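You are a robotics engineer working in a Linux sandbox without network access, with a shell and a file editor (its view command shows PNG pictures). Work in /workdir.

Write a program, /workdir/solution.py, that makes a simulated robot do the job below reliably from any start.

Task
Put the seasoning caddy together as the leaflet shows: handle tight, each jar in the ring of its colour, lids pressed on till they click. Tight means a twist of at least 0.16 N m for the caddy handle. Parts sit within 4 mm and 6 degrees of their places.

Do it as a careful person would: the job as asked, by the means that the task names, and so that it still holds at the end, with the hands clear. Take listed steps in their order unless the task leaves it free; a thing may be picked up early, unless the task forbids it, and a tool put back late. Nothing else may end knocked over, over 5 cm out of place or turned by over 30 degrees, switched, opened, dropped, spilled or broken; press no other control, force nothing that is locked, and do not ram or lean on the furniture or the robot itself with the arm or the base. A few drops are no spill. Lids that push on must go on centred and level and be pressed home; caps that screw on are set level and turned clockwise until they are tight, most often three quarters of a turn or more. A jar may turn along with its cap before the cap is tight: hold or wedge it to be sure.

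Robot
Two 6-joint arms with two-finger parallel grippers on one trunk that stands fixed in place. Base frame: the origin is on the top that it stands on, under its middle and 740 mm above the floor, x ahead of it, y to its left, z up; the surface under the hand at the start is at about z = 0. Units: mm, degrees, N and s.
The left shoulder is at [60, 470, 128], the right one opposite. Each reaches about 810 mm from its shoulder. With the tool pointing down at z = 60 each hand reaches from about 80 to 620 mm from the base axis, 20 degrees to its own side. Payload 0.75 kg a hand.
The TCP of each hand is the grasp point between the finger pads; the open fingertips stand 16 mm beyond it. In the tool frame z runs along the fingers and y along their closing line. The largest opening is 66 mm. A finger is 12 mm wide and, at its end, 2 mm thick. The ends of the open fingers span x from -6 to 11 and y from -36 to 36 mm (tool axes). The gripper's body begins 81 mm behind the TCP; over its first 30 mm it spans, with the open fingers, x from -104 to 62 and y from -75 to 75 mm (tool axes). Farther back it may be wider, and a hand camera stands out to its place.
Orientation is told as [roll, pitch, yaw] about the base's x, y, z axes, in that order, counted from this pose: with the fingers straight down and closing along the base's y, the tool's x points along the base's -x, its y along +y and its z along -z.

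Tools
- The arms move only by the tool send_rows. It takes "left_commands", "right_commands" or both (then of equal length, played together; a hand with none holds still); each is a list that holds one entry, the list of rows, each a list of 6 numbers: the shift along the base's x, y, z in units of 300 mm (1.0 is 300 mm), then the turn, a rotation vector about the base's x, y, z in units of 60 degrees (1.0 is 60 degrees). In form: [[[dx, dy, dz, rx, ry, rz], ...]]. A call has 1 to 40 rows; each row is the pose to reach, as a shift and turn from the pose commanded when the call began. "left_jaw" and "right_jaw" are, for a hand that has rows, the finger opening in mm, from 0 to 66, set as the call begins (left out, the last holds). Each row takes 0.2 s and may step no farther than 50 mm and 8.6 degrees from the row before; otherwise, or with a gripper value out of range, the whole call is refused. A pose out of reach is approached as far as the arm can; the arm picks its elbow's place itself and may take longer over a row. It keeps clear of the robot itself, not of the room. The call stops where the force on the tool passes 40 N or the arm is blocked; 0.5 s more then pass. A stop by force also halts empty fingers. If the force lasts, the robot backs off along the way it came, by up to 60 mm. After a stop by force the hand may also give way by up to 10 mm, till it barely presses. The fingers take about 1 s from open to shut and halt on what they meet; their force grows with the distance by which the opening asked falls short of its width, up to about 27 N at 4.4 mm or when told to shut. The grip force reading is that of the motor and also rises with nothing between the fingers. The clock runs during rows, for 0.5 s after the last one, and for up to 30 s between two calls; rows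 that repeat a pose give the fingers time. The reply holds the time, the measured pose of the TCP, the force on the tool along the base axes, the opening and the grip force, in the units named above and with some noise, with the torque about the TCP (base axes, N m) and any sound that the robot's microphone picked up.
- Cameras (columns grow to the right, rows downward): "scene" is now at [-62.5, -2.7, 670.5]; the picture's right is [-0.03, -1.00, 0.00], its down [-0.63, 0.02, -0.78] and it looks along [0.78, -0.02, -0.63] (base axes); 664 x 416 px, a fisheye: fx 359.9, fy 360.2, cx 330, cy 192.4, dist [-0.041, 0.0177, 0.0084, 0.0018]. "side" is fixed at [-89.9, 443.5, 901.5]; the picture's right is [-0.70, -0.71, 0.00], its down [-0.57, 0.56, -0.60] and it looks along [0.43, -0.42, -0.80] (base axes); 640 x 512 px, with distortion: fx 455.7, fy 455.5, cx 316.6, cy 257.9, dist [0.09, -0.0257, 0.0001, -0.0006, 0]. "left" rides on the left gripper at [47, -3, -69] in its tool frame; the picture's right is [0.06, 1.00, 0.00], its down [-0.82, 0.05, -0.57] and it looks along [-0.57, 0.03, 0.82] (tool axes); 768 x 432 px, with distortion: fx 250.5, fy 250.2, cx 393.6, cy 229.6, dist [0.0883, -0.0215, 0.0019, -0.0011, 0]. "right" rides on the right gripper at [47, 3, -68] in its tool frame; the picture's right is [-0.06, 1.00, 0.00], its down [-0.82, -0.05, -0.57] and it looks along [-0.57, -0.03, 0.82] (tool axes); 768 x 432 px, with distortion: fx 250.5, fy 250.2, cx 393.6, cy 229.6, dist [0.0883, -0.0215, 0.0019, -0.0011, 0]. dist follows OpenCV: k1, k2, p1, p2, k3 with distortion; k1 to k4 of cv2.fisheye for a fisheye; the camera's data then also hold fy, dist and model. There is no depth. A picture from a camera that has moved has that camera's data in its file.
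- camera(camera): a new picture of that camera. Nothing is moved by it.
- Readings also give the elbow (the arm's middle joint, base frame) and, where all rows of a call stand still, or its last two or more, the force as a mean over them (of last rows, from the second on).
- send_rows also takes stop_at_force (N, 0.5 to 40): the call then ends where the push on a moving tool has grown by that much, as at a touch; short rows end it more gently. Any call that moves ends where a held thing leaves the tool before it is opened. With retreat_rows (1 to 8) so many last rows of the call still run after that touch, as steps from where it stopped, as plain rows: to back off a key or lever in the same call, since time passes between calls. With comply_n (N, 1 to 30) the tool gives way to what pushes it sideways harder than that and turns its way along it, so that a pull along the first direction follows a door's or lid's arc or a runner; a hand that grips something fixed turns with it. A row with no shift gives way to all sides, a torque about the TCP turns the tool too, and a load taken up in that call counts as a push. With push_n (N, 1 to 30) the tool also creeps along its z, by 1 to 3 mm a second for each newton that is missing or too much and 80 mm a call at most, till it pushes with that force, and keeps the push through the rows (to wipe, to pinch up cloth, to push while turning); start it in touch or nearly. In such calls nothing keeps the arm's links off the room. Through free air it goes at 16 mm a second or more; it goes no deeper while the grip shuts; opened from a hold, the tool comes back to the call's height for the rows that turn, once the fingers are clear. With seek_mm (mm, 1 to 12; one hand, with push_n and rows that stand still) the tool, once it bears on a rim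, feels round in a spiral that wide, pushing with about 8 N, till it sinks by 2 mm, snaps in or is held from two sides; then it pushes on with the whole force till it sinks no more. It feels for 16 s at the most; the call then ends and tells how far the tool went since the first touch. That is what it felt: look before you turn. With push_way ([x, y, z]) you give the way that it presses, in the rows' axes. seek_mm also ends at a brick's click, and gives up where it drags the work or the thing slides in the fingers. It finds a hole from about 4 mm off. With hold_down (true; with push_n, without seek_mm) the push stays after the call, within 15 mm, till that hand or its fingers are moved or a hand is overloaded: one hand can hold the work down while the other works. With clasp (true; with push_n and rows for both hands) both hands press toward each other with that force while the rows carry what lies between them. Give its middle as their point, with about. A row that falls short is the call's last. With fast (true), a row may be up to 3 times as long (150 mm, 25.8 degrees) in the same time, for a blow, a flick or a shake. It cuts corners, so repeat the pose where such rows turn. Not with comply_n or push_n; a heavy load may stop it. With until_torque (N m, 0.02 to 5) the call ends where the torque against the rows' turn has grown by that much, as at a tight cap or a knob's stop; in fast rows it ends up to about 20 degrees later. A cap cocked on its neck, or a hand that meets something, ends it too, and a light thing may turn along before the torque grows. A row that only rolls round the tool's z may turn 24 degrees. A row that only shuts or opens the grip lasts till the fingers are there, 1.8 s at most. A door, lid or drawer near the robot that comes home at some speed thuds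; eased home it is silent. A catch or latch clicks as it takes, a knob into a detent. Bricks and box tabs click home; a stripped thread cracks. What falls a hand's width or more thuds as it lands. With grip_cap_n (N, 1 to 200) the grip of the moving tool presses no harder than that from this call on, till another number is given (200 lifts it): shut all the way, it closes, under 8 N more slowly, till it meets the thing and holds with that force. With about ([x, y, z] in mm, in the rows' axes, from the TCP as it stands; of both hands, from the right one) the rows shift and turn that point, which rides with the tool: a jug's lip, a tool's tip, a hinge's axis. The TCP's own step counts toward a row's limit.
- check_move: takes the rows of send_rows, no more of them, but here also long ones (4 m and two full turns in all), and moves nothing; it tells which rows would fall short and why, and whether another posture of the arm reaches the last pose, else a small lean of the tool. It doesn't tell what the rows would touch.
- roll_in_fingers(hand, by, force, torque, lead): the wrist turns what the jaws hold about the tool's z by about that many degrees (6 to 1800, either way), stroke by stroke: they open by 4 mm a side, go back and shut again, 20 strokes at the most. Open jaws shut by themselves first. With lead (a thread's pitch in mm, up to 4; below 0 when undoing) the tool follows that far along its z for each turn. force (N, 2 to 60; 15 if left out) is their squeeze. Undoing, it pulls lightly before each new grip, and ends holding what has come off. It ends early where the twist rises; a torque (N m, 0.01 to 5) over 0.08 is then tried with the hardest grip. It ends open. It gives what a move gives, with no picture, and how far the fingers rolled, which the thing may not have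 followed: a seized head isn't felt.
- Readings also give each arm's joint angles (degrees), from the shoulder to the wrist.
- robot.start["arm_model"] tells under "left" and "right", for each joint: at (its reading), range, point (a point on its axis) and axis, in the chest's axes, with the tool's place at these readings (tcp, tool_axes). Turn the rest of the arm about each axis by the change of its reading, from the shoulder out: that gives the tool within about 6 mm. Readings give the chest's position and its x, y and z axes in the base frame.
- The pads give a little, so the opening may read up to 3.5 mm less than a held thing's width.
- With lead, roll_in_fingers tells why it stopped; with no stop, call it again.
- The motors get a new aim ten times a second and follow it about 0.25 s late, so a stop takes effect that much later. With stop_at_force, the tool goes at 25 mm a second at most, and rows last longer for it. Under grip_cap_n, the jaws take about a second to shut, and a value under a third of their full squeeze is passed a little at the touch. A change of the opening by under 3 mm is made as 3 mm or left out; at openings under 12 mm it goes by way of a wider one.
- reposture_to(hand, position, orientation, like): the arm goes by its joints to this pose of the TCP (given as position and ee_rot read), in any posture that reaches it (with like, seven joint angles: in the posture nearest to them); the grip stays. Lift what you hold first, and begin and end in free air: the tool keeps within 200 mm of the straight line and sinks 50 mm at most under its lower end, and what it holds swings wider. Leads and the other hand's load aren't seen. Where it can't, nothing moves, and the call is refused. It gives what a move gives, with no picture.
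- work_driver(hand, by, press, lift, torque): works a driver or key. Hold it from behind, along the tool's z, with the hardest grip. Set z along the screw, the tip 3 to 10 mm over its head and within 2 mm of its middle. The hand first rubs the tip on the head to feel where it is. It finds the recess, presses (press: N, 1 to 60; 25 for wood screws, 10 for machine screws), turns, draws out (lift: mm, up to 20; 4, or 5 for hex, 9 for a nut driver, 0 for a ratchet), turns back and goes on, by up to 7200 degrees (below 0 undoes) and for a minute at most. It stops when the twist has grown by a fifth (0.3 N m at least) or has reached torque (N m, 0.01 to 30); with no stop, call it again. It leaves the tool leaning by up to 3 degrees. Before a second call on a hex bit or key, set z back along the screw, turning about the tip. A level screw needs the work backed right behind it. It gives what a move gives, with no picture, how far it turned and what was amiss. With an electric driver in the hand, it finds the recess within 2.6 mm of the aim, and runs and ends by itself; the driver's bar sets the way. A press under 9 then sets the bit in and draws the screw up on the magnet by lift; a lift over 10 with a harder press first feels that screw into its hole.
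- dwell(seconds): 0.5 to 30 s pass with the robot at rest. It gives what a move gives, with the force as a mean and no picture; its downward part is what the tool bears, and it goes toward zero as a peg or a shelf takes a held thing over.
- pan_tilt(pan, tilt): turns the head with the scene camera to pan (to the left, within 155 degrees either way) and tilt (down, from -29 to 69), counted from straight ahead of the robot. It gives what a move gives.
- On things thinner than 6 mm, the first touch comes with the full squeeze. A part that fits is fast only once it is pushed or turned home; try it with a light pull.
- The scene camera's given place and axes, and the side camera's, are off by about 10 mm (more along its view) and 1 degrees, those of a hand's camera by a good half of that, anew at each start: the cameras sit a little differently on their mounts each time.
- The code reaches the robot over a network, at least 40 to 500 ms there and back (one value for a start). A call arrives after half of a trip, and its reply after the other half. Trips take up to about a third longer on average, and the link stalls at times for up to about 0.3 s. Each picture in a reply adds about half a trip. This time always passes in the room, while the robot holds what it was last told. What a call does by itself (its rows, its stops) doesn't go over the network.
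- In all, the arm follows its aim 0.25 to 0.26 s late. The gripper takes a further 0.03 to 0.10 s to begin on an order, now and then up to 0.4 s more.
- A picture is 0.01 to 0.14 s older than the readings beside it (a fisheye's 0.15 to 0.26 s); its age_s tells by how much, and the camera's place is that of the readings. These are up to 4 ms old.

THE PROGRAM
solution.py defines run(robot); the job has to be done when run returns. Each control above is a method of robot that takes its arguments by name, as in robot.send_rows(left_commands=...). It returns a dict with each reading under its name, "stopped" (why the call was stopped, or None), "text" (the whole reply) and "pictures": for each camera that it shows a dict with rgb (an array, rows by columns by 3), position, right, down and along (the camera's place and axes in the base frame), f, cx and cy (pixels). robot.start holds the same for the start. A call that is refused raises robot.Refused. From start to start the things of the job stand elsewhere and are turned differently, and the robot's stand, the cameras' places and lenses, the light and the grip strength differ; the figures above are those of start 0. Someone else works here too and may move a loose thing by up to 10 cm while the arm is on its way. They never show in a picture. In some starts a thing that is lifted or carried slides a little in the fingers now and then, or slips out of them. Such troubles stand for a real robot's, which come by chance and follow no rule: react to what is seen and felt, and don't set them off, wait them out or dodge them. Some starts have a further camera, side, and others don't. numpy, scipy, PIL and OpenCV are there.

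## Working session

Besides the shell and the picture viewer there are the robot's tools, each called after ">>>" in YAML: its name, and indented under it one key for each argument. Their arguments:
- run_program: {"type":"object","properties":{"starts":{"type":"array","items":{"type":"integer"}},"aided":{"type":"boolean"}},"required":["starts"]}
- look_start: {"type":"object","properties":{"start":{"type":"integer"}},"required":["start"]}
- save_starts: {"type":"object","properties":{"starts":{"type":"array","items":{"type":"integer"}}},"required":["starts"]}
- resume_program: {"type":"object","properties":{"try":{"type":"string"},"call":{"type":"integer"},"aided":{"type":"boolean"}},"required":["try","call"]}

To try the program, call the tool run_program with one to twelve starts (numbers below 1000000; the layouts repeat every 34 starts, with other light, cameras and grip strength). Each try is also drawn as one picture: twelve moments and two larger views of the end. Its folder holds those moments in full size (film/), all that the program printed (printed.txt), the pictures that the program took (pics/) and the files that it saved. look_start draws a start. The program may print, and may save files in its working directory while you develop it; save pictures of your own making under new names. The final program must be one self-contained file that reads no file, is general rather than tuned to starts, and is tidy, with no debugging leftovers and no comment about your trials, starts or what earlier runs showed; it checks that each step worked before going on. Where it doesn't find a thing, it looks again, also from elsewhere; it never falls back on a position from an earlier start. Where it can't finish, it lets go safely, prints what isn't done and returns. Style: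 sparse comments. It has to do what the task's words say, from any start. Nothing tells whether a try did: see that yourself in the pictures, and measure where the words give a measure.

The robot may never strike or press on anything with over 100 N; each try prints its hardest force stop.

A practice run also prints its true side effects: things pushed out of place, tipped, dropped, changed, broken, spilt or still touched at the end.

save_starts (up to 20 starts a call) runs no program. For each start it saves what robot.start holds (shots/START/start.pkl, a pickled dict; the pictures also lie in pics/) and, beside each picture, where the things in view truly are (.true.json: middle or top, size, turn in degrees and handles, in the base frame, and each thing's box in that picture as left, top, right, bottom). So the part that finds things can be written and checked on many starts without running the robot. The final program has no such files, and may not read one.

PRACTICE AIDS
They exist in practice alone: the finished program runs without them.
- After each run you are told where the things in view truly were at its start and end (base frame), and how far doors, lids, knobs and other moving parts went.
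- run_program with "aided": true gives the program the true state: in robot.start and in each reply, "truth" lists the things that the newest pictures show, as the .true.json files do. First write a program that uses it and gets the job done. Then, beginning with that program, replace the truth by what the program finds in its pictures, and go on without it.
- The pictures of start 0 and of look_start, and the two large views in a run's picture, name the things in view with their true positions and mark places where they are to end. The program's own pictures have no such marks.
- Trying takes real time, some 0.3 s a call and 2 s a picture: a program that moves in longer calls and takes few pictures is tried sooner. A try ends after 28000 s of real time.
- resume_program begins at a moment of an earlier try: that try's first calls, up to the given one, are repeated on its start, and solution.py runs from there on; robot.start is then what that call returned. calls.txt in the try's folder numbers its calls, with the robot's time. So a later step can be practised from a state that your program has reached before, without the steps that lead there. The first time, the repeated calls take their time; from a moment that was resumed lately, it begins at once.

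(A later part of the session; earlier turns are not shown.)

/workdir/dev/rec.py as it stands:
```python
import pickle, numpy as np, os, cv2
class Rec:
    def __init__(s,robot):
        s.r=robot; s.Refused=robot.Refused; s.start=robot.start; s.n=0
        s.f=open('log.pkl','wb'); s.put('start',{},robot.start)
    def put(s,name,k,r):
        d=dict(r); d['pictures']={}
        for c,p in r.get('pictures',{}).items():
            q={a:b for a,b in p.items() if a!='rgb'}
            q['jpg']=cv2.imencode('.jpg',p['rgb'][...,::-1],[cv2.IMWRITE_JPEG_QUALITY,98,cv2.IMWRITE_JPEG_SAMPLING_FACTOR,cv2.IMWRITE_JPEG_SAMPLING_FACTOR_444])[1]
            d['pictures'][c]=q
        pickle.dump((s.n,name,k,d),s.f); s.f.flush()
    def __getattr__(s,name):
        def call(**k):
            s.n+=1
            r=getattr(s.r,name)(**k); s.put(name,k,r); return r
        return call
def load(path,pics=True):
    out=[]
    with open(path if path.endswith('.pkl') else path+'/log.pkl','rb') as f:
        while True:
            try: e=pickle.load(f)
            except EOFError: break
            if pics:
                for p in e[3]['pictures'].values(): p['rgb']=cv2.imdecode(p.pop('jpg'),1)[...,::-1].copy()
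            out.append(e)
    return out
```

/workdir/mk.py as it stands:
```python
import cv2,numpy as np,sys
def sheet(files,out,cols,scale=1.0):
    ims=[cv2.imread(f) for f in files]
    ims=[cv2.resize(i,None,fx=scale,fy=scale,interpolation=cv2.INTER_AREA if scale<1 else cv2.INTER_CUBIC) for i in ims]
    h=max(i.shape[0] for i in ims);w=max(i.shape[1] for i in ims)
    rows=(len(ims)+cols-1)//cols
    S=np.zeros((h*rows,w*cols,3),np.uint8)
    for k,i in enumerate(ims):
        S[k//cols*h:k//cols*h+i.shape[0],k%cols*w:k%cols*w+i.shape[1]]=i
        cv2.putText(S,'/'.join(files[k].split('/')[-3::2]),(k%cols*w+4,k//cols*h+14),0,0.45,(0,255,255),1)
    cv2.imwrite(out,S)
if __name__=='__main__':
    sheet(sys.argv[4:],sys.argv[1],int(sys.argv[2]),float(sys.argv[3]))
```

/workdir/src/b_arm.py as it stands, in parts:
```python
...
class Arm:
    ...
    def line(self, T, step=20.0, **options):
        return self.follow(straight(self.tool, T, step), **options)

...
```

```bash
cd /workdir && cat dev/geo.py dev/x1.py; cat dev/t3.py
```

```text
import numpy as np, cv2
from scipy.spatial.transform import Rotation as Rot
def pose(R=None,p=(0,0,0)):
    T=np.eye(4); T[:3,3]=p
    if R is not None: T[:3,:3]=R
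    return T
def inv(T):
    return pose(T[:3,:3].T,-T[:3,:3].T@T[:3,3])
def ap(T,P): return np.asarray(P,float)@T[:3,:3].T+T[:3,3]
def rotz(a): return Rot.from_euler('z',a,degrees=True).as_matrix()
def rv(v): return Rot.from_rotvec(v,degrees=True).as_matrix()
def campose(p):
    R=np.c_[p['right'],p['down'],p['along']]
    return pose(Rot.from_matrix(R).as_matrix(),p['position'])
def proj(p,Pc):
    z=np.maximum(Pc[...,2],1e-3); x=Pc[...,0]/z; y=Pc[...,1]/z; k=p['dist']
    if p['model']=='fisheye':
        r=np.hypot(x,y)+1e-9; t=np.arctan(r); t2=t*t
        s=t*(1+t2*(k[0]+t2*(k[1]+t2*(k[2]+t2*k[3]))))/r
        u,v=x*s,y*s
    else:
        r2=x*x+y*y; q=np.minimum(r2,3.2); s=1+q*(k[0]+q*(k[1]+q*k[4]))
        u=x*s+2*k[2]*x*y+k[3]*(r2+2*x*x); v=y*s+k[2]*(r2+2*y*y)+2*k[3]*x*y
    return np.stack([p['f']*u+p['cx'],p['fy']*v+p['cy']],-1)
def ortho(p,T,O,half,res):
    g=np.arange(-half,half,res)+res/2
    X,Y=np.meshgrid(g,-g)
    uv=proj(p,ap(inv(T)@O,np.stack([X,Y,0*X],-1))).astype(np.float32)
    return cv2.remap(p['rgb'],uv[...,0],uv[...,1],cv2.INTER_CUBIC)
def circle(c,r,n,z=0):
    a=(np.arange(n)+.5)*2*np.pi/n
    P=np.c_[c[0]+r*np.cos(a),c[1]+r*np.sin(a),np.full(n,z)]
    return P,np.c_[-np.sin(a),np.cos(a),0*a]
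def line(a,b,n):
    a=np.array(a,float);b=np.array(b,float); t=(np.arange(n)+.5)/n
    return a+t[:,None]*(b-a),np.tile((b-a)/np.linalg.norm(b-a),(n,1))
def cat(L): return np.vstack([l[0] for l in L]),np.vstack([l[1] for l in L])
def feat(p):
    if 'feat' not in p:
        f=cv2.GaussianBlur(p['rgb'].astype(np.float32),(0,0),0.7)
        p['feat']=f
    return p['feat']
def samp(img,uv):
    return cv2.remap(img,uv[...,0].astype(np.float32),uv[...,1].astype(np.float32),cv2.INTER_LINEAR,borderMode=cv2.BORDER_REPLICATE)
def fingermask(p):
    if 'fm' not in p:
        g=cv2.GaussianBlur(p['rgb'].max(2),(0,0),1.5)
        m=(g<75).astype(np.uint8)
        m=cv2.morphologyEx(m,cv2.MORPH_OPEN,np.ones((5,5),np.uint8))
        n,l=cv2.connectedComponents(m); keep=set(l[-1])|set(l[280:,0])|set(l[280:,-1]); keep.discard(0)
        p['fm']=cv2.dilate(np.isin(l,list(keep)).astype(np.uint8),np.ones((9,9),np.uint8))
    return p['fm']
def edges(p,M,P,Tn,L,sig=None):
    uv=proj(p,ap(M,P)); t=proj(p,ap(M,P+.2*Tn))-uv; t/=np.linalg.norm(t,axis=1)[:,None]+1e-9
    n=np.c_[t[:,1],-t[:,0]]; h,w=p['rgb'].shape[:2]
    ok=(uv[:,0]>3)&(uv[:,0]<w-4)&(uv[:,1]>3)&(uv[:,1]<h-4)
    ok&=fingermask(p)[np.clip(uv[:,1].astype(int),0,h-1),np.clip(uv[:,0].astype(int),0,w-1)]==0
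    s=np.arange(-L-1,L+1.01,.5)
    G=uv[:,None]+s[None,:,None]*n[:,None]; f=feat(p)
    pr=sum(samp(f,G+k*t[:,None]) for k in(-1.2,0,1.2))/3
    d=np.linalg.norm(pr[:,2:]-pr[:,:-2],axis=2); s=s[1:-1]
    pk=(d[:,1:-1]>=d[:,:-2])&(d[:,1:-1]>d[:,2:])
    sc=np.where(pk,np.sqrt(d[:,1:-1])*np.exp(-.5*(s[1:-1]/(sig or L*.7))**2),0); j=sc.argmax(1)+1; i=np.arange(len(P))
    a,b,c=d[i,j-1],d[i,j],d[i,j+1]
    off=s[j]+.5*np.clip(.5*(a-c)/(a-2*b+c-1e-9),-1,1)
    ok&=(b>4)&(sc.max(1)>0)
    return uv+off[:,None]*n,n,ok,off,b
def fit(p,M,P,Tn,Ls=(10,7,5,3,2,2)):
    for L in Ls:
        q,n,ok,off,b=edges(p,M,P,Tn,L)
        for it in range(4):
            r0=((proj(p,ap(M,P))-q)*n).sum(1)
            J=np.stack([((proj(p,ap(M@pose(rv(e[3:]),e[:3]),P))-q)*n).sum(1)-r0 for e in np.eye(6)*.01],1)/.01
            w=ok/(1+(r0/(L*.25))**2)**2
            H=J.T@(J*w[:,None])+np.eye(6)*1e-3
            x=-np.linalg.solve(H,J.T@(w*r0)); M=M@pose(rv(x[3:]),x[:3])
    return M,r0,ok,np.linalg.inv(H)
def coarse(p,M,P,Tn):
    f=cv2.GaussianBlur(feat(p),(0,0),1.5); gx=cv2.Sobel(f,-1,1,0)/8; gy=cv2.Sobel(f,-1,0,1)/8
    gx[fingermask(p)>0]=0; gy[fingermask(p)>0]=0
    best=(-1,None); g=np.arange(-18,18.1,1.5); D=np.stack(list(np.meshgrid(g,g))+[np.zeros((len(g),len(g)))],-1).reshape(-1,1,3)
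    for a in np.arange(-6,6.1,2):
      for dz in(-6,0,6):
        Mi=M@pose(rotz(a),(0,0,dz))
        uv=proj(p,ap(Mi,P+D)); u0=proj(p,ap(Mi,P)); t=proj(p,ap(Mi,P+.2*Tn))-u0; t/=np.linalg.norm(t,axis=1)[:,None]
        v=np.linalg.norm(samp(gx,uv)*t[None,:,1,None]-samp(gy,uv)*t[None,:,0,None],axis=2)
        s=np.minimum(v,12).mean(1); k=s.argmax()
        if s[k]>best[0]: best=(s[k],Mi@pose(None,D[k,0]))
    return best[1]
def run(robot):
    robot=Rec(robot); out=open('out.txt','w')
    A={h:Arm(robot,h) for h in('left','right')}
    T={}
    for t in robot.start['truth']: T.setdefault(t['name'],[]).append(t)
    def goto(a,G,**k):
        h=max(G[2,3],170)
        P=a.tool; U=shifted(P,[0,0,max(0,170-P[2,3])]); V=shifted(G,[0,0,h-G[2,3]])
        if min(a.slack(G),a.slack(V))<0: return False
        path=np.concatenate([straight(P,U,40),a.route(U,V),straight(V,G,40)]) if norm(G[:3,3]-P[:3,3])>150 else a.route(P,G)
        r=a.follow(path,**k)
        print('go',(a.tool[:3,3]-G[:3,3]).round(1),r['stopped'],[l for l in r['text'].split('\n') if 'reach' in l],file=out,flush=True)
        return True
    def orbit(a,c,yaws,d,pitch=lambda i:0,roll=lambda i:0,x=12):
        for i,y in enumerate(yaws):
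            R=tool_turn(y,pitch(i),roll(i)); G=pose(R,np.array(c)-R@[x,0,d])
            if goto(a,G): robot.camera(camera=a.side)
    L,Rr=A['left'],A['right']
    c=lambda n,k=0:np.array(T[n][k]['centre'])
    rng=np.random.default_rng(1); rp=lambda i:rng.uniform(-22,22); rr=lambda i:rng.uniform(-12,12)
    goto(Rr,pose(tool_turn(0),(250,-470,250)))
    orbit(L,c('jar holder plate'),np.arange(100,-200,-37),125,rp,rr,x=0)
    orbit(L,c('caddy base'),np.arange(-200,110,37),110,rp,rr,x=0)
    for k in range(2): orbit(L,c('brass spacer',k),[0,-60,-120],50,lambda i:[0,20,-20][i],x=0)
    orbit(L,c('caddy handle'),[-120,-70,-20,30],55,lambda i:[0,20,-20,0][i],x=5)
    goto(L,pose(tool_turn(0),(250,470,250)))
    orbit(Rr,c('caddy base'),np.arange(-100,200,37),110,rp,rr,x=0)
    orbit(Rr,c('jar holder plate'),[120,90,60],160,lambda i:20,x=-80)
    orbit(Rr,c('jar lid'),[120,60,0,-60],55,lambda i:[0,20,-20,0][i],x=10)
    for n in ('sugar jar','peanut jar','chilli flake jar','green chilli jar'): orbit(Rr,c(n),[0,60],115,lambda i:[0,15][i],x=0)
    orbit(Rr,c('seasoning spoon',1)+[0,0,45],[-90,-45,0,45,90,135,180],55,lambda i:10,x=0)
    G=pose(tool_turn(0),(300,-150,170)); goto(Rr,G)
    for i in range(12):
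        G2=shifted(G,rng.normal(size=3)*[4,4,8]); n=robot.n
        print('settle',Rr.settle(G2,(0,0,15),within=.3).round(2),robot.n-n,end=' ',file=out)
        G3=shifted(Rr.tool,[0,0,-15]); Rr.line(G3,5); print('down',(carry(Rr.tool,(0,0,15))-carry(G3,(0,0,15))).round(2),file=out)
    goto(Rr,pose(tool_turn(0),(250,-100,230)))
    R=tool_turn(-90,55); goto(L,pose(R,np.array([250,-100,290])-R@[20,0,200])); 
    for y in (0,45,90,135,180): goto(Rr,pose(tool_turn(y),(250,-100,200))); robot.camera(camera='left'); robot.camera(camera='scene')
import sys,pickle; sys.path.insert(0,'dev')
from t2 import *
def torq(m,q):
    T,ax=fk(m,q)
    g=np.array([0,0,-1.])
    pts=[((ax[1][1]+ax[2][1])/2,0.8,1),(ax[3][1],0.7,2),(ap(T,[10,0,-120]),0.9,5)]
    return np.array([sum(w*np.cross(p-ax[j][1],g)@ax[j][0] for p,w,l in pts if l>=j) for j in range(6)])/100
for s in out:
    m=load(f'runs/006_start{s}',False)[0][3]['arm_model']['left']
    D=out[s]; X=np.mean([inv(tcp(d[0],'left'))@d[1] for d in D],0); X[:3,:3]=Rot.from_matrix(X[:3,:3]).as_matrix()
    Q=[np.array(d[0]['left_joint angles']) for d in D]; TQ=[torq(m,q) for q in Q]
    dq=[np.sign(Q[i]-Q[max(i-1,0)])[[0,1,3,4,5,6]] for i in range(len(Q))]
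    W=[]
    O=pose(rotz(-90),(325,110 if s==2 else 210,36))
    for d in D: W.append(np.linalg.cholesky(np.linalg.inv(d[3]*.5**2+np.diag([.1,.1,.1,.03,.03,.03])**2)).T)
    for name,use in (('off',[0]),('off+X',[0,1]),('off+X+base',[0,1,2]),('+sag',[0,1,2,3]),('+gain',[0,1,2,3,4]),('+play',[0,1,2,3,5]),('+sign',[0,1,2,3,6]),('all',[0,1,2,3,4,5,6])):
        def res(x,raw=False):
            z=np.zeros((7,6)); z[use]=x.reshape(-1,6); R=[]
            for d,q,tq,w,sg in zip(D,Q,TQ,W,dq):
                e=z[0]+z[3]*tq+z[4]*(q[[0,1,3,4,5,6]]-np.mean(Q,0)[[0,1,3,4,5,6]])/60+z[5]*sg+z[6]*np.tanh(tq*10)
                q2=q.copy(); q2[[0,1,3,4,5,6]]+=e
                C=mat(z[2])@fk(m,q2)[0]@inv(fk(m,q)[0])@d[1]@mat(z[1])
                r=vec(inv(inv(d[2])@O)@inv(C)@O)
                R.append(r if raw else w@r)
            return np.array(R) if raw else np.r_[np.ravel(R),x/5]
        x=np.zeros(6*len(use))
        for it in range(2):
            r0=res(x); J=np.stack([(res(x+e*.01)-r0)/.01 for e in np.eye(len(x))],1); dx=0*x
            for k in range(30):
                r=r0+J@dx; w=np.r_[np.repeat(1/(1+(r[:-len(x)].reshape(-1,6)**2).sum(1)/10),6),np.ones(len(x))]
                dx=-np.linalg.solve(J.T@(J*w[:,None]),J.T@(w*r0))
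            x=x+dx
        r=res(x,True)
        print(s,name,np.median((res(x)[:-len(x)].reshape(-1,6)**2).sum(1)).round(1),1.48*np.median(abs(r),0))
        if name in('off+X+base','+sag','all'): print(x.reshape(-1,6))
```

```bash
cd /workdir && ls start0/pics runs runs/008_start0 && ls runs/008_start0/pics | head -100 | tr '\n' ' '; cat runs/008_start0/out.txt | tail -30; python3 -c "
import json
for t in json.load(open('shots/0/pics/'+sorted(__import__('os').listdir('shots/0/pics'))[2])): print(t)
" ; ls shots/0/pics
```

```text
runs:
003_start2
004_start2
005_start2
006_start2
006_start9
007_start2
008_start0
008_start14
008_start27

runs/008_start0:
calls.txt
film
film.png
log.pkl
out.txt
pics
printed.txt
solution.py

start0/pics:
000_left.json
000_left.png
000_right.json
000_right.png
000_scene.json
000_scene.png
000_side.json
000_side.png
000_left.json 000_left.png 000_right.json 000_right.png 000_scene.json 000_scene.png 000_side.json 000_side.png 004_left.json 004_left.png 006_left.json 006_left.png 008_left.json 008_left.png 011_left.json 011_left.png 013_left.json 013_left.png 015_left.json 015_left.png 018_left.json 018_left.png 020_left.json 020_left.png 022_left.json 022_left.png 025_left.json 025_left.png 027_left.json 027_left.png 029_left.json 029_left.png 032_left.json 032_left.png 034_left.json 034_left.png 037_left.json 037_left.png 039_left.json 039_left.png 041_left.json 041_left.png 044_left.json 044_left.png 046_left.json 046_left.png 049_left.json 049_left.png 051_left.json 051_left.png 054_left.json 054_left.png 056_left.json 056_left.png 060_right.json 060_right.png 063_right.json 063_right.png 065_right.json 065_right.png 067_right.json 067_right.png 070_right.json 070_right.png 072_right.json 072_right.png 075_right.json 075_right.png 077_right.json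 077_right.png 080_right.json 080_right.png 082_right.json 082_right.png 085_right.json 085_right.png 087_right.json 087_right.png 089_right.json 089_right.png 092_right.json 092_right.png 095_right.json 095_right.png 097_right.json 097_right.png 100_right.json 100_right.png 102_right.json 102_right.png 105_right.json 105_right.png 107_right.json 107_right.png 109_right.json 109_right.png 111_right.json 111_right.png 114_right.json 114_right.png go [-2.9 -2.8 -3.6] None []
go [ 0.5 -1.5 -1.8] None []
go [-4.6  1.2 -5. ] None []
go [1.3 1.6 1. ] None []
go [ 0.4 -0.6 -0.6] None []
go [ 2.4 -4.3 -0.2] None []
go [-0.9  0.2  0.5] None []
go [-1.1 -0.3 -0.7] None []
go [ 1.4 -0.6  0.3] None []
go [-0.6  0.3  0.2] None []
go [ 0.1 -0.4 -0.8] None []
settle [-1.46  0.47  0.02] 5 down [-0.97 -0.8   1.3 ]
settle [-1.02 -1.28 -1.19] 5 down [1.35 1.33 0.5 ]
settle [-0.01 -0.11  0.08] 3 down [-0.97 -0.77 -1.  ]
settle [-0.15  0.1  -1.2 ] 3 down [-0.45 -0.57  1.2 ]
settle [-0.42  1.65 -0.73] 5 down [ 0.83  0.73 -0.3 ]
settle [ 0.56 -0.3  -0.  ] 5 down [ 0.25 -0.15  1.3 ]
settle [-0.24  0.1  -1.08] 3 down [-0.93 -1.03 -1.2 ]
settle [-0.11 -0.17 -0.16] 2 down [0.45 1.53 1.6 ]
settle [-0.88 -0.97 -0.07] 5 down [-1.35 -0.57  0.3 ]
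settle [ 0.28 -0.02  0.55] 5 down [0.33 0.05 0.8 ]
settle [1.22 1.04 0.34] 5 down [0.78 0.53 1.6 ]
settle [0.6  0.47 0.66] 5 down [-0.47 -1.37  1.3 ]
go [ 2.1  0.7 -1. ] None []
go [ 3.4 -5.2 -7.6] None []
go [ 0.6 -0.1 -1.2] None []
go [-4.   1.1  0.7] None []
go [ 2.2 -0.8 -0.1] None []
go [0.1 0.1 0.1] None []
go [-0.3  0.5 -0.1] None []
time_s
things
000_left.json
000_left.png
000_left.true.json
000_right.json
000_right.png
000_right.true.json
000_scene.json
000_scene.png
000_scene.true.json
000_side.json
000_side.png
000_side.true.json
```

View /workdir/start0/pics/000_side.png

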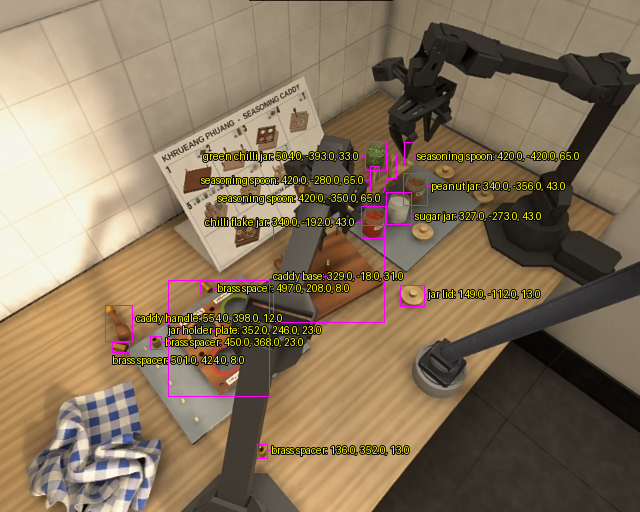

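View /workdir/start0/pics/000_scene.png

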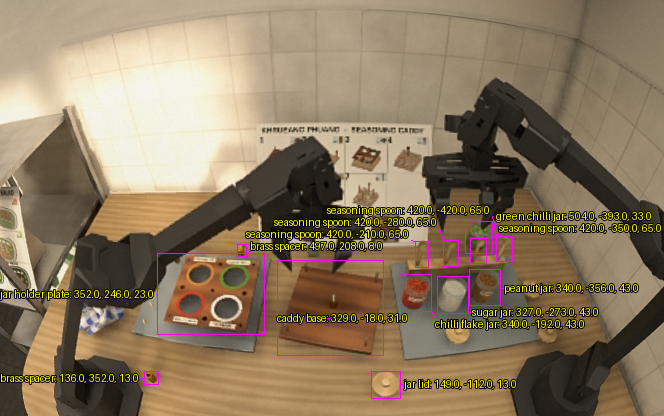

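```bash
cd /workdir && python3 -c "
import json
for t in json.load(open('shots/0/pics/000_side.true.json'))['things']: print(t)
"; P=runs/008_start0/pics; ls $P/*.png | wc -l;  python3 mk.py view/a.png 3 0.66 $(ls $P/*.png | sed -n 14,28p)
```

```text
{'name': 'caddy base', 'centre': [329.0, -18.0, 31.0], 'size': [190.0, 190.0, 62.0], 'yaw': -103.0, 'tilt': 0, 'foot_top_z': [0.0, 62.0], 'box': [273, 225, 384, 322]}
{'name': 'brass spacer', 'centre': [136.0, 352.0, 13.0], 'size': [16.0, 15.0, 26.0], 'yaw': -115.0, 'tilt': 0, 'foot_top_z': [0.0, 26.0], 'box': [257, 444, 267, 458]}
{'name': 'brass spacer', 'centre': [497.0, 208.0, 8.0], 'size': [16.0, 15.0, 26.0], 'yaw': -92.0, 'tilt': 90, 'foot_top_z': [0.0, 15.0], 'box': [200, 281, 213, 293]}
{'name': 'brass spacer', 'centre': [501.0, 424.0, 8.0], 'size': [16.0, 15.0, 26.0], 'yaw': -59.0, 'tilt': 90, 'foot_top_z': [-3.0, 18.0], 'box': [112, 342, 129, 352]}
{'name': 'brass spacer', 'centre': [450.0, 368.0, 23.0], 'size': [16.0, 15.0, 26.0], 'yaw': 4.0, 'tilt': 0, 'foot_top_z': [10.0, 36.0], 'box': [150, 336, 161, 349]}
{'name': 'jar holder plate', 'centre': [352.0, 246.0, 23.0], 'size': [186.0, 186.0, 26.0], 'yaw': -93.0, 'tilt': 0, 'foot_top_z': [10.0, 36.0], 'box': [168, 280, 269, 396]}
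{'name': 'chilli flake jar', 'centre': [340.0, -192.0, 43.0], 'size': [53.0, 53.0, 66.0], 'yaw': -90.0, 'tilt': 0, 'foot_top_z': [10.0, 76.0], 'box': [361, 206, 385, 238]}
{'name': 'seasoning spoon', 'centre': [420.0, -210.0, 65.0], 'size': [21.0, 9.0, 110.0], 'yaw': -90.0, 'tilt': 0, 'foot_top_z': [10.0, 120.0]}
{'name': 'sugar jar', 'centre': [327.0, -273.0, 43.0], 'size': [53.0, 53.0, 66.0], 'yaw': 36.0, 'tilt': 0, 'foot_top_z': [10.0, 76.0], 'box': [386, 192, 411, 224]}
{'name': 'seasoning spoon', 'centre': [420.0, -280.0, 65.0], 'size': [21.0, 9.0, 110.0], 'yaw': -90.0, 'tilt': 0, 'foot_top_z': [10.0, 120.0], 'box': [370, 166, 379, 191]}
{'name': 'peanut jar', 'centre': [340.0, -356.0, 43.0], 'size': [53.0, 53.0, 66.0], 'yaw': -90.0, 'tilt': 0, 'foot_top_z': [10.0, 76.0], 'box': [403, 173, 427, 204]}
{'name': 'seasoning spoon', 'centre': [420.0, -350.0, 65.0], 'size': [21.0, 9.0, 110.0], 'yaw': -90.0, 'tilt': 0, 'foot_top_z': [10.0, 120.0], 'box': [387, 153, 396, 178]}
{'name': 'green chilli jar', 'centre': [504.0, -393.0, 33.0], 'size': [53.0, 53.0, 66.0], 'yaw': 79.0, 'tilt': 0, 'foot_top_z': [0.0, 66.0], 'box': [365, 141, 386, 170]}
{'name': 'seasoning spoon', 'centre': [420.0, -420.0, 65.0], 'size': [21.0, 9.0, 110.0], 'yaw': -90.0, 'tilt': 0, 'foot_top_z': [10.0, 120.0], 'box': [404, 142, 413, 165]}
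{'name': 'caddy handle', 'centre': [554.0, 398.0, 12.0], 'size': [28.0, 28.0, 94.0], 'yaw': 71.0, 'tilt': 85, 'foot_top_z': [-10.0, 34.0], 'box': [105, 305, 132, 341]}
{'name': 'jar lid', 'centre': [149.0, -112.0, 13.0], 'size': [53.0, 53.0, 26.0], 'yaw': 25.0, 'tilt': 0, 'foot_top_z': [0.0, 26.0], 'box': [400, 285, 424, 306]}
62
```

View /workdir/view/a.png

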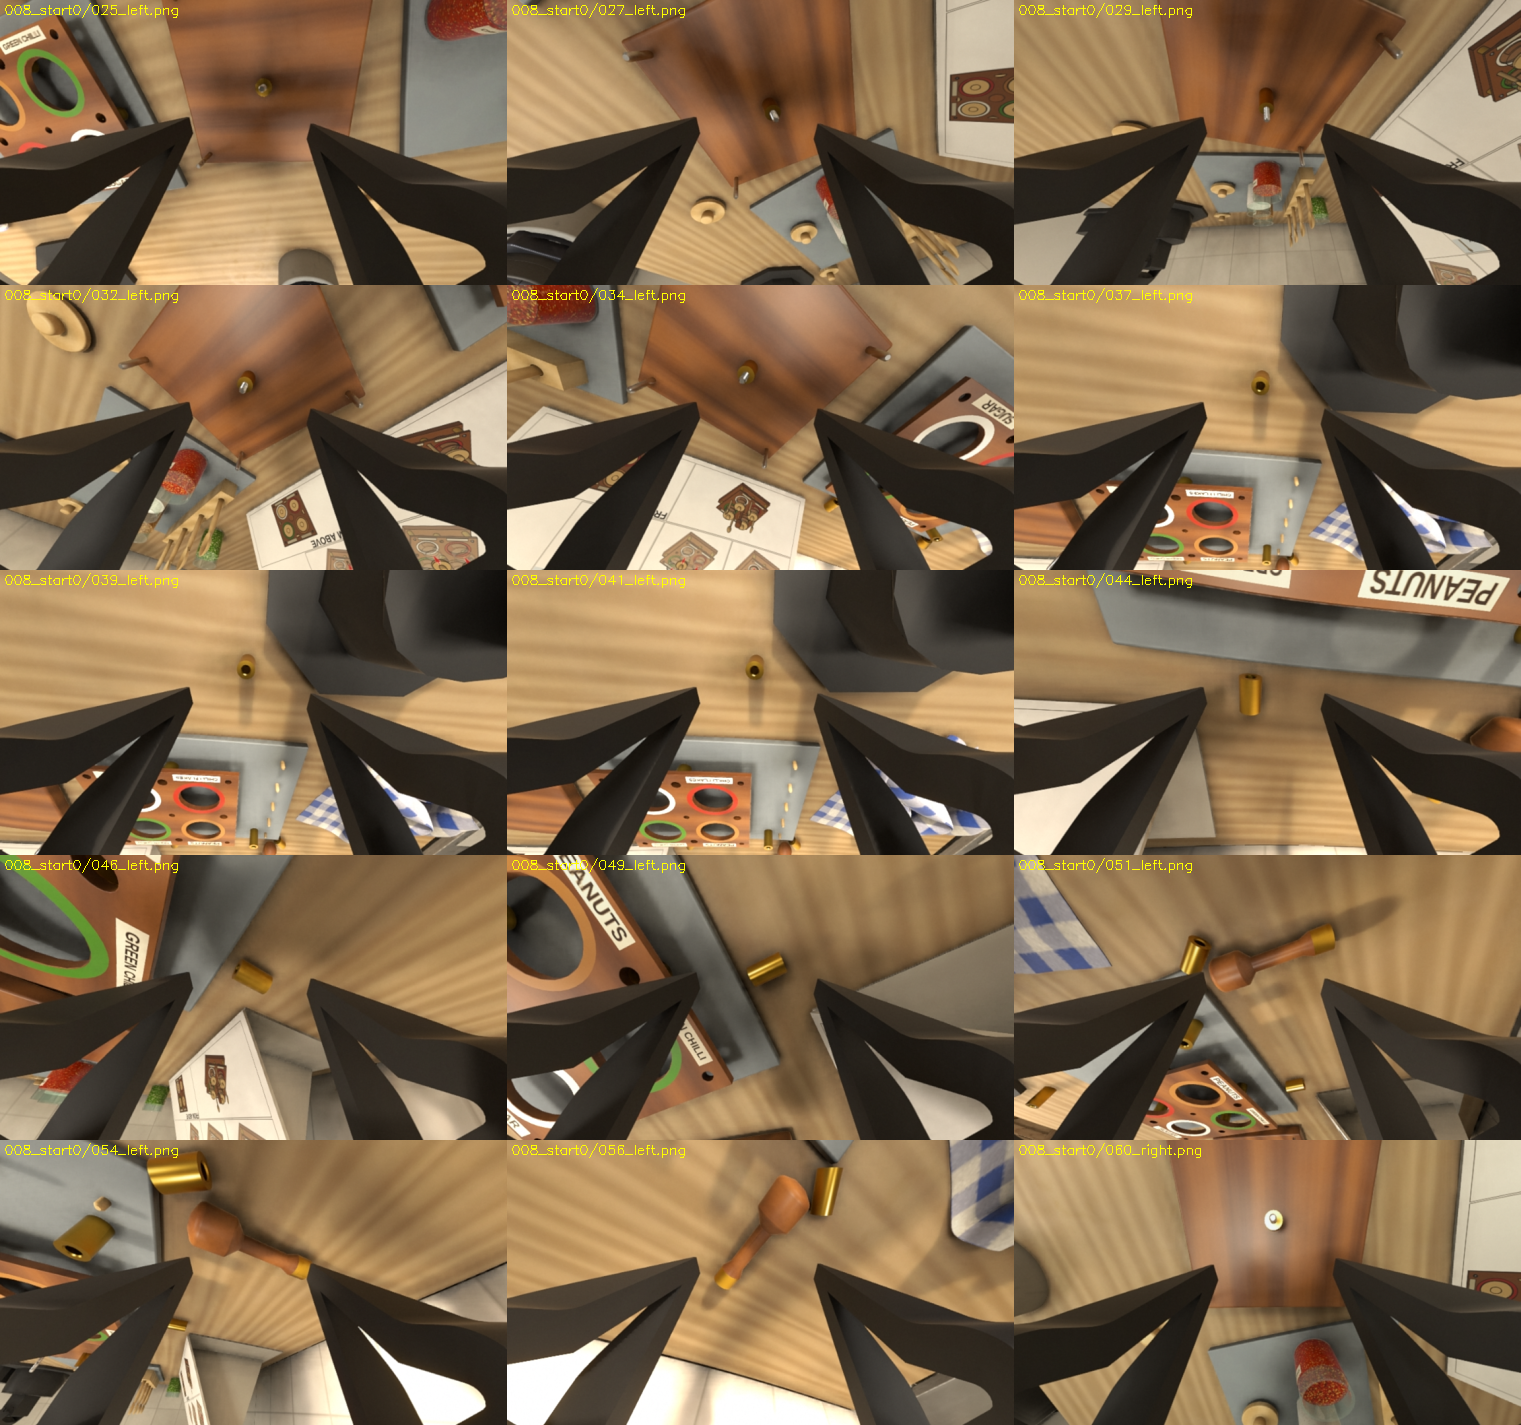

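```bash
cd /workdir && P=runs/008_start0/pics; python3 mk.py view/a.png 3 0.66 $(ls $P/*.png | sed -n 38,55p)
```

```text
(no output)
```

View /workdir/view/a.png

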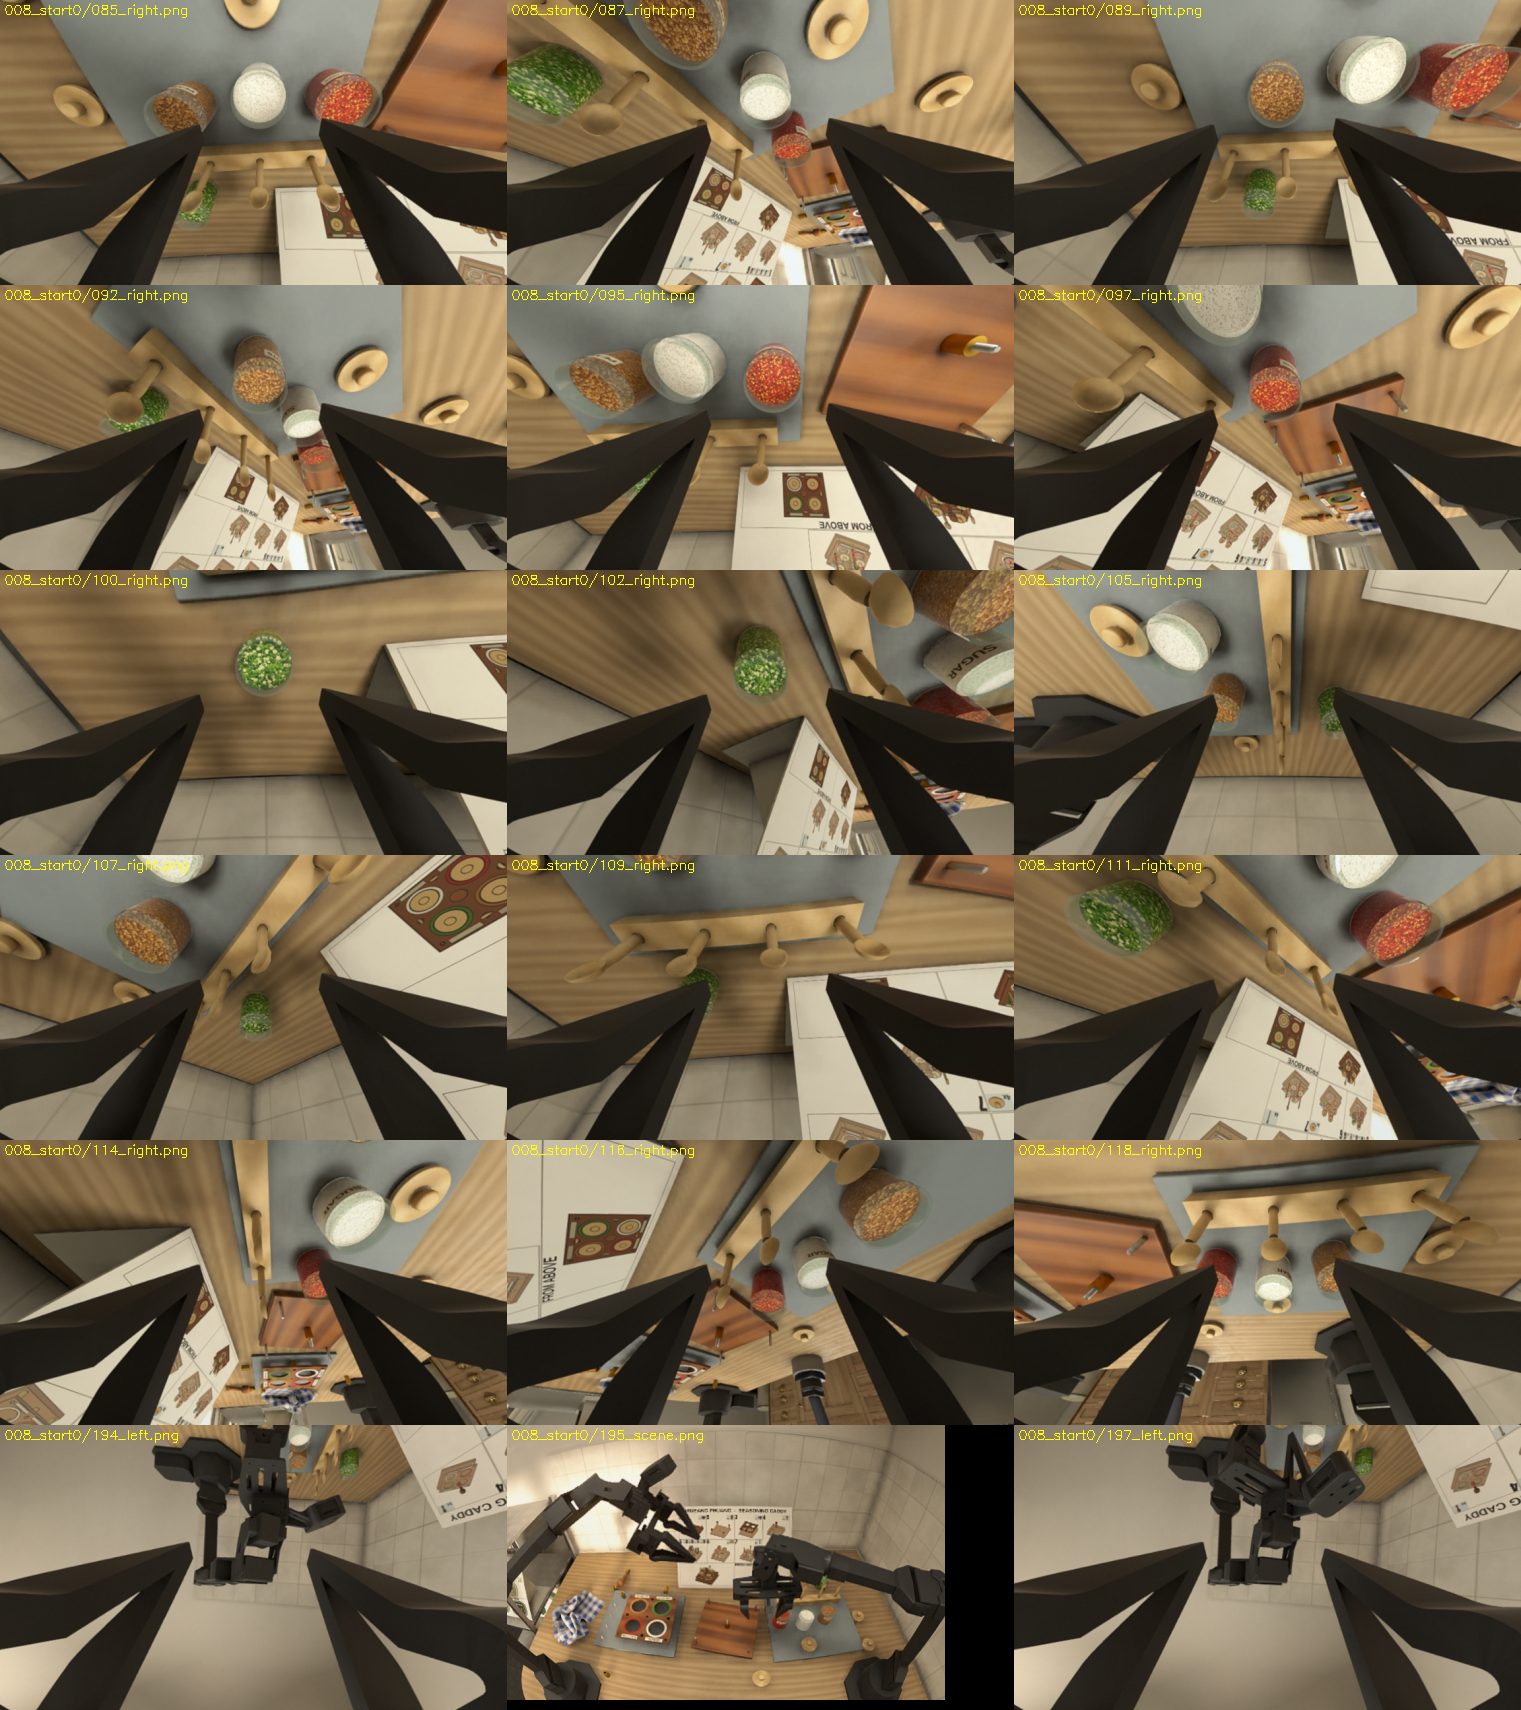

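```bash
cd /workdir && ls runs/007_start2/pics/*.png | tr '\n' ' '; python3 - <<'E'
import sys; sys.path.insert(0,'dev')
from rec import load
L=load('runs/007_start2',False)
for n,name,k,r in L:
    if name=='camera': print(n,k,list(r.keys()) if n<0 else '',w)
    else: w=(r.get('left_width'),r.get('right_width'))
p=[r for n,name,k,r in L if name=='camera'][0]
print({a:b for a,b in p.items() if a!='pictures'}); print({a:b for a,b in list(p['pictures'].values())[0].items() if a!='jpg'})
E
```

```text
runs/007_start2/pics/000_left.png runs/007_start2/pics/000_right.png runs/007_start2/pics/000_scene.png runs/007_start2/pics/000_side.png runs/007_start2/pics/258_right.png runs/007_start2/pics/260_right.png runs/007_start2/pics/263_right.png runs/007_start2/pics/265_right.png runs/007_start2/pics/267_right.png runs/007_start2/pics/269_right.png runs/007_start2/pics/271_right.png runs/007_start2/pics/508_left.png runs/007_start2/pics/510_left.png runs/007_start2/pics/512_left.png runs/007_start2/pics/514_left.png runs/007_start2/pics/516_left.png runs/007_start2/pics/518_left.png runs/007_start2/pics/520_left.png 223 {'camera': 'right'}  (65.9, 65.9)
225 {'camera': 'right'}  (65.9, 50.0)
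227 {'camera': 'right'}  (65.9, 35.1)
229 {'camera': 'right'}  (65.9, 20.0)
231 {'camera': 'right'}  (65.9, 11.9)
233 {'camera': 'right'}  (65.9, 0.0)
235 {'camera': 'right'}  (65.9, 65.9)
459 {'camera': 'left'}  (65.9, 65.9)
461 {'camera': 'left'}  (50.0, 65.9)
463 {'camera': 'left'}  (35.1, 65.9)
465 {'camera': 'left'}  (20.0, 65.9)
467 {'camera': 'left'}  (11.9, 65.9)
469 {'camera': 'left'}  (0.0, 65.9)
471 {'camera': 'left'}  (65.9, 65.9)
{'stopped': None, 'text': 'taken', 'taken': ''}
{'position': array([248.4, -98.7, 236.4]), 'right': array([ 0.0563,  0.9982, -0.0208]), 'down': array([ 0.8136, -0.0338,  0.5804]), 'along': array([ 0.5787, -0.0496, -0.814 ]), 'f': 250.5, 'cx': 393.6, 'cy': 229.6, 'fy': 250.2, 'dist': array([ 0.0883, -0.0215,  0.0019, -0.0011,  0.    ]), 'model': 'radial', 'age_s': 0.132}
```

```bash
cd /workdir && python3 - <<'E'
import cv2,numpy as np
ims=[cv2.imread(f'runs/007_start2/pics/{n}_right.png') for n in (258,263,265,269)]
ims=[(255*(i/255.)**.55).astype(np.uint8) for i in ims]
for im in ims:
    for x in range(0,768,50): cv2.line(im,(x,426),(x,431),(0,255,255),1); cv2.putText(im,str(x),(x,424),0,.3,(0,255,255))
    for y in range(0,432,50): cv2.line(im,(0,y),(5,y),(0,255,255),1); cv2.putText(im,str(y),(6,y+3),0,.3,(0,255,255))
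cv2.imwrite('view/a.png',np.vstack([np.hstack(ims[:2]),np.hstack(ims[2:])]))
import glob
fs=sorted(glob.glob('runs/008_start0/pics/*_scene.png'))[1:]
ims=[cv2.resize((255*(cv2.imread(f)[110:310,270:470]/255.)**.5).astype(np.uint8),None,fx=1.5,fy=1.5,interpolation=cv2.INTER_CUBIC) for f in fs]
fs=sorted(glob.glob('runs/008_start0/pics/*_left.png'))[-5:]
im2=[(255*(cv2.imread(f)[0:300,240:540]/255.)**.5).astype(np.uint8) for f in fs]
cv2.imwrite('view/b.png',np.vstack([np.hstack(ims),np.hstack(im2)]))
E
```

```text
(no output)
```

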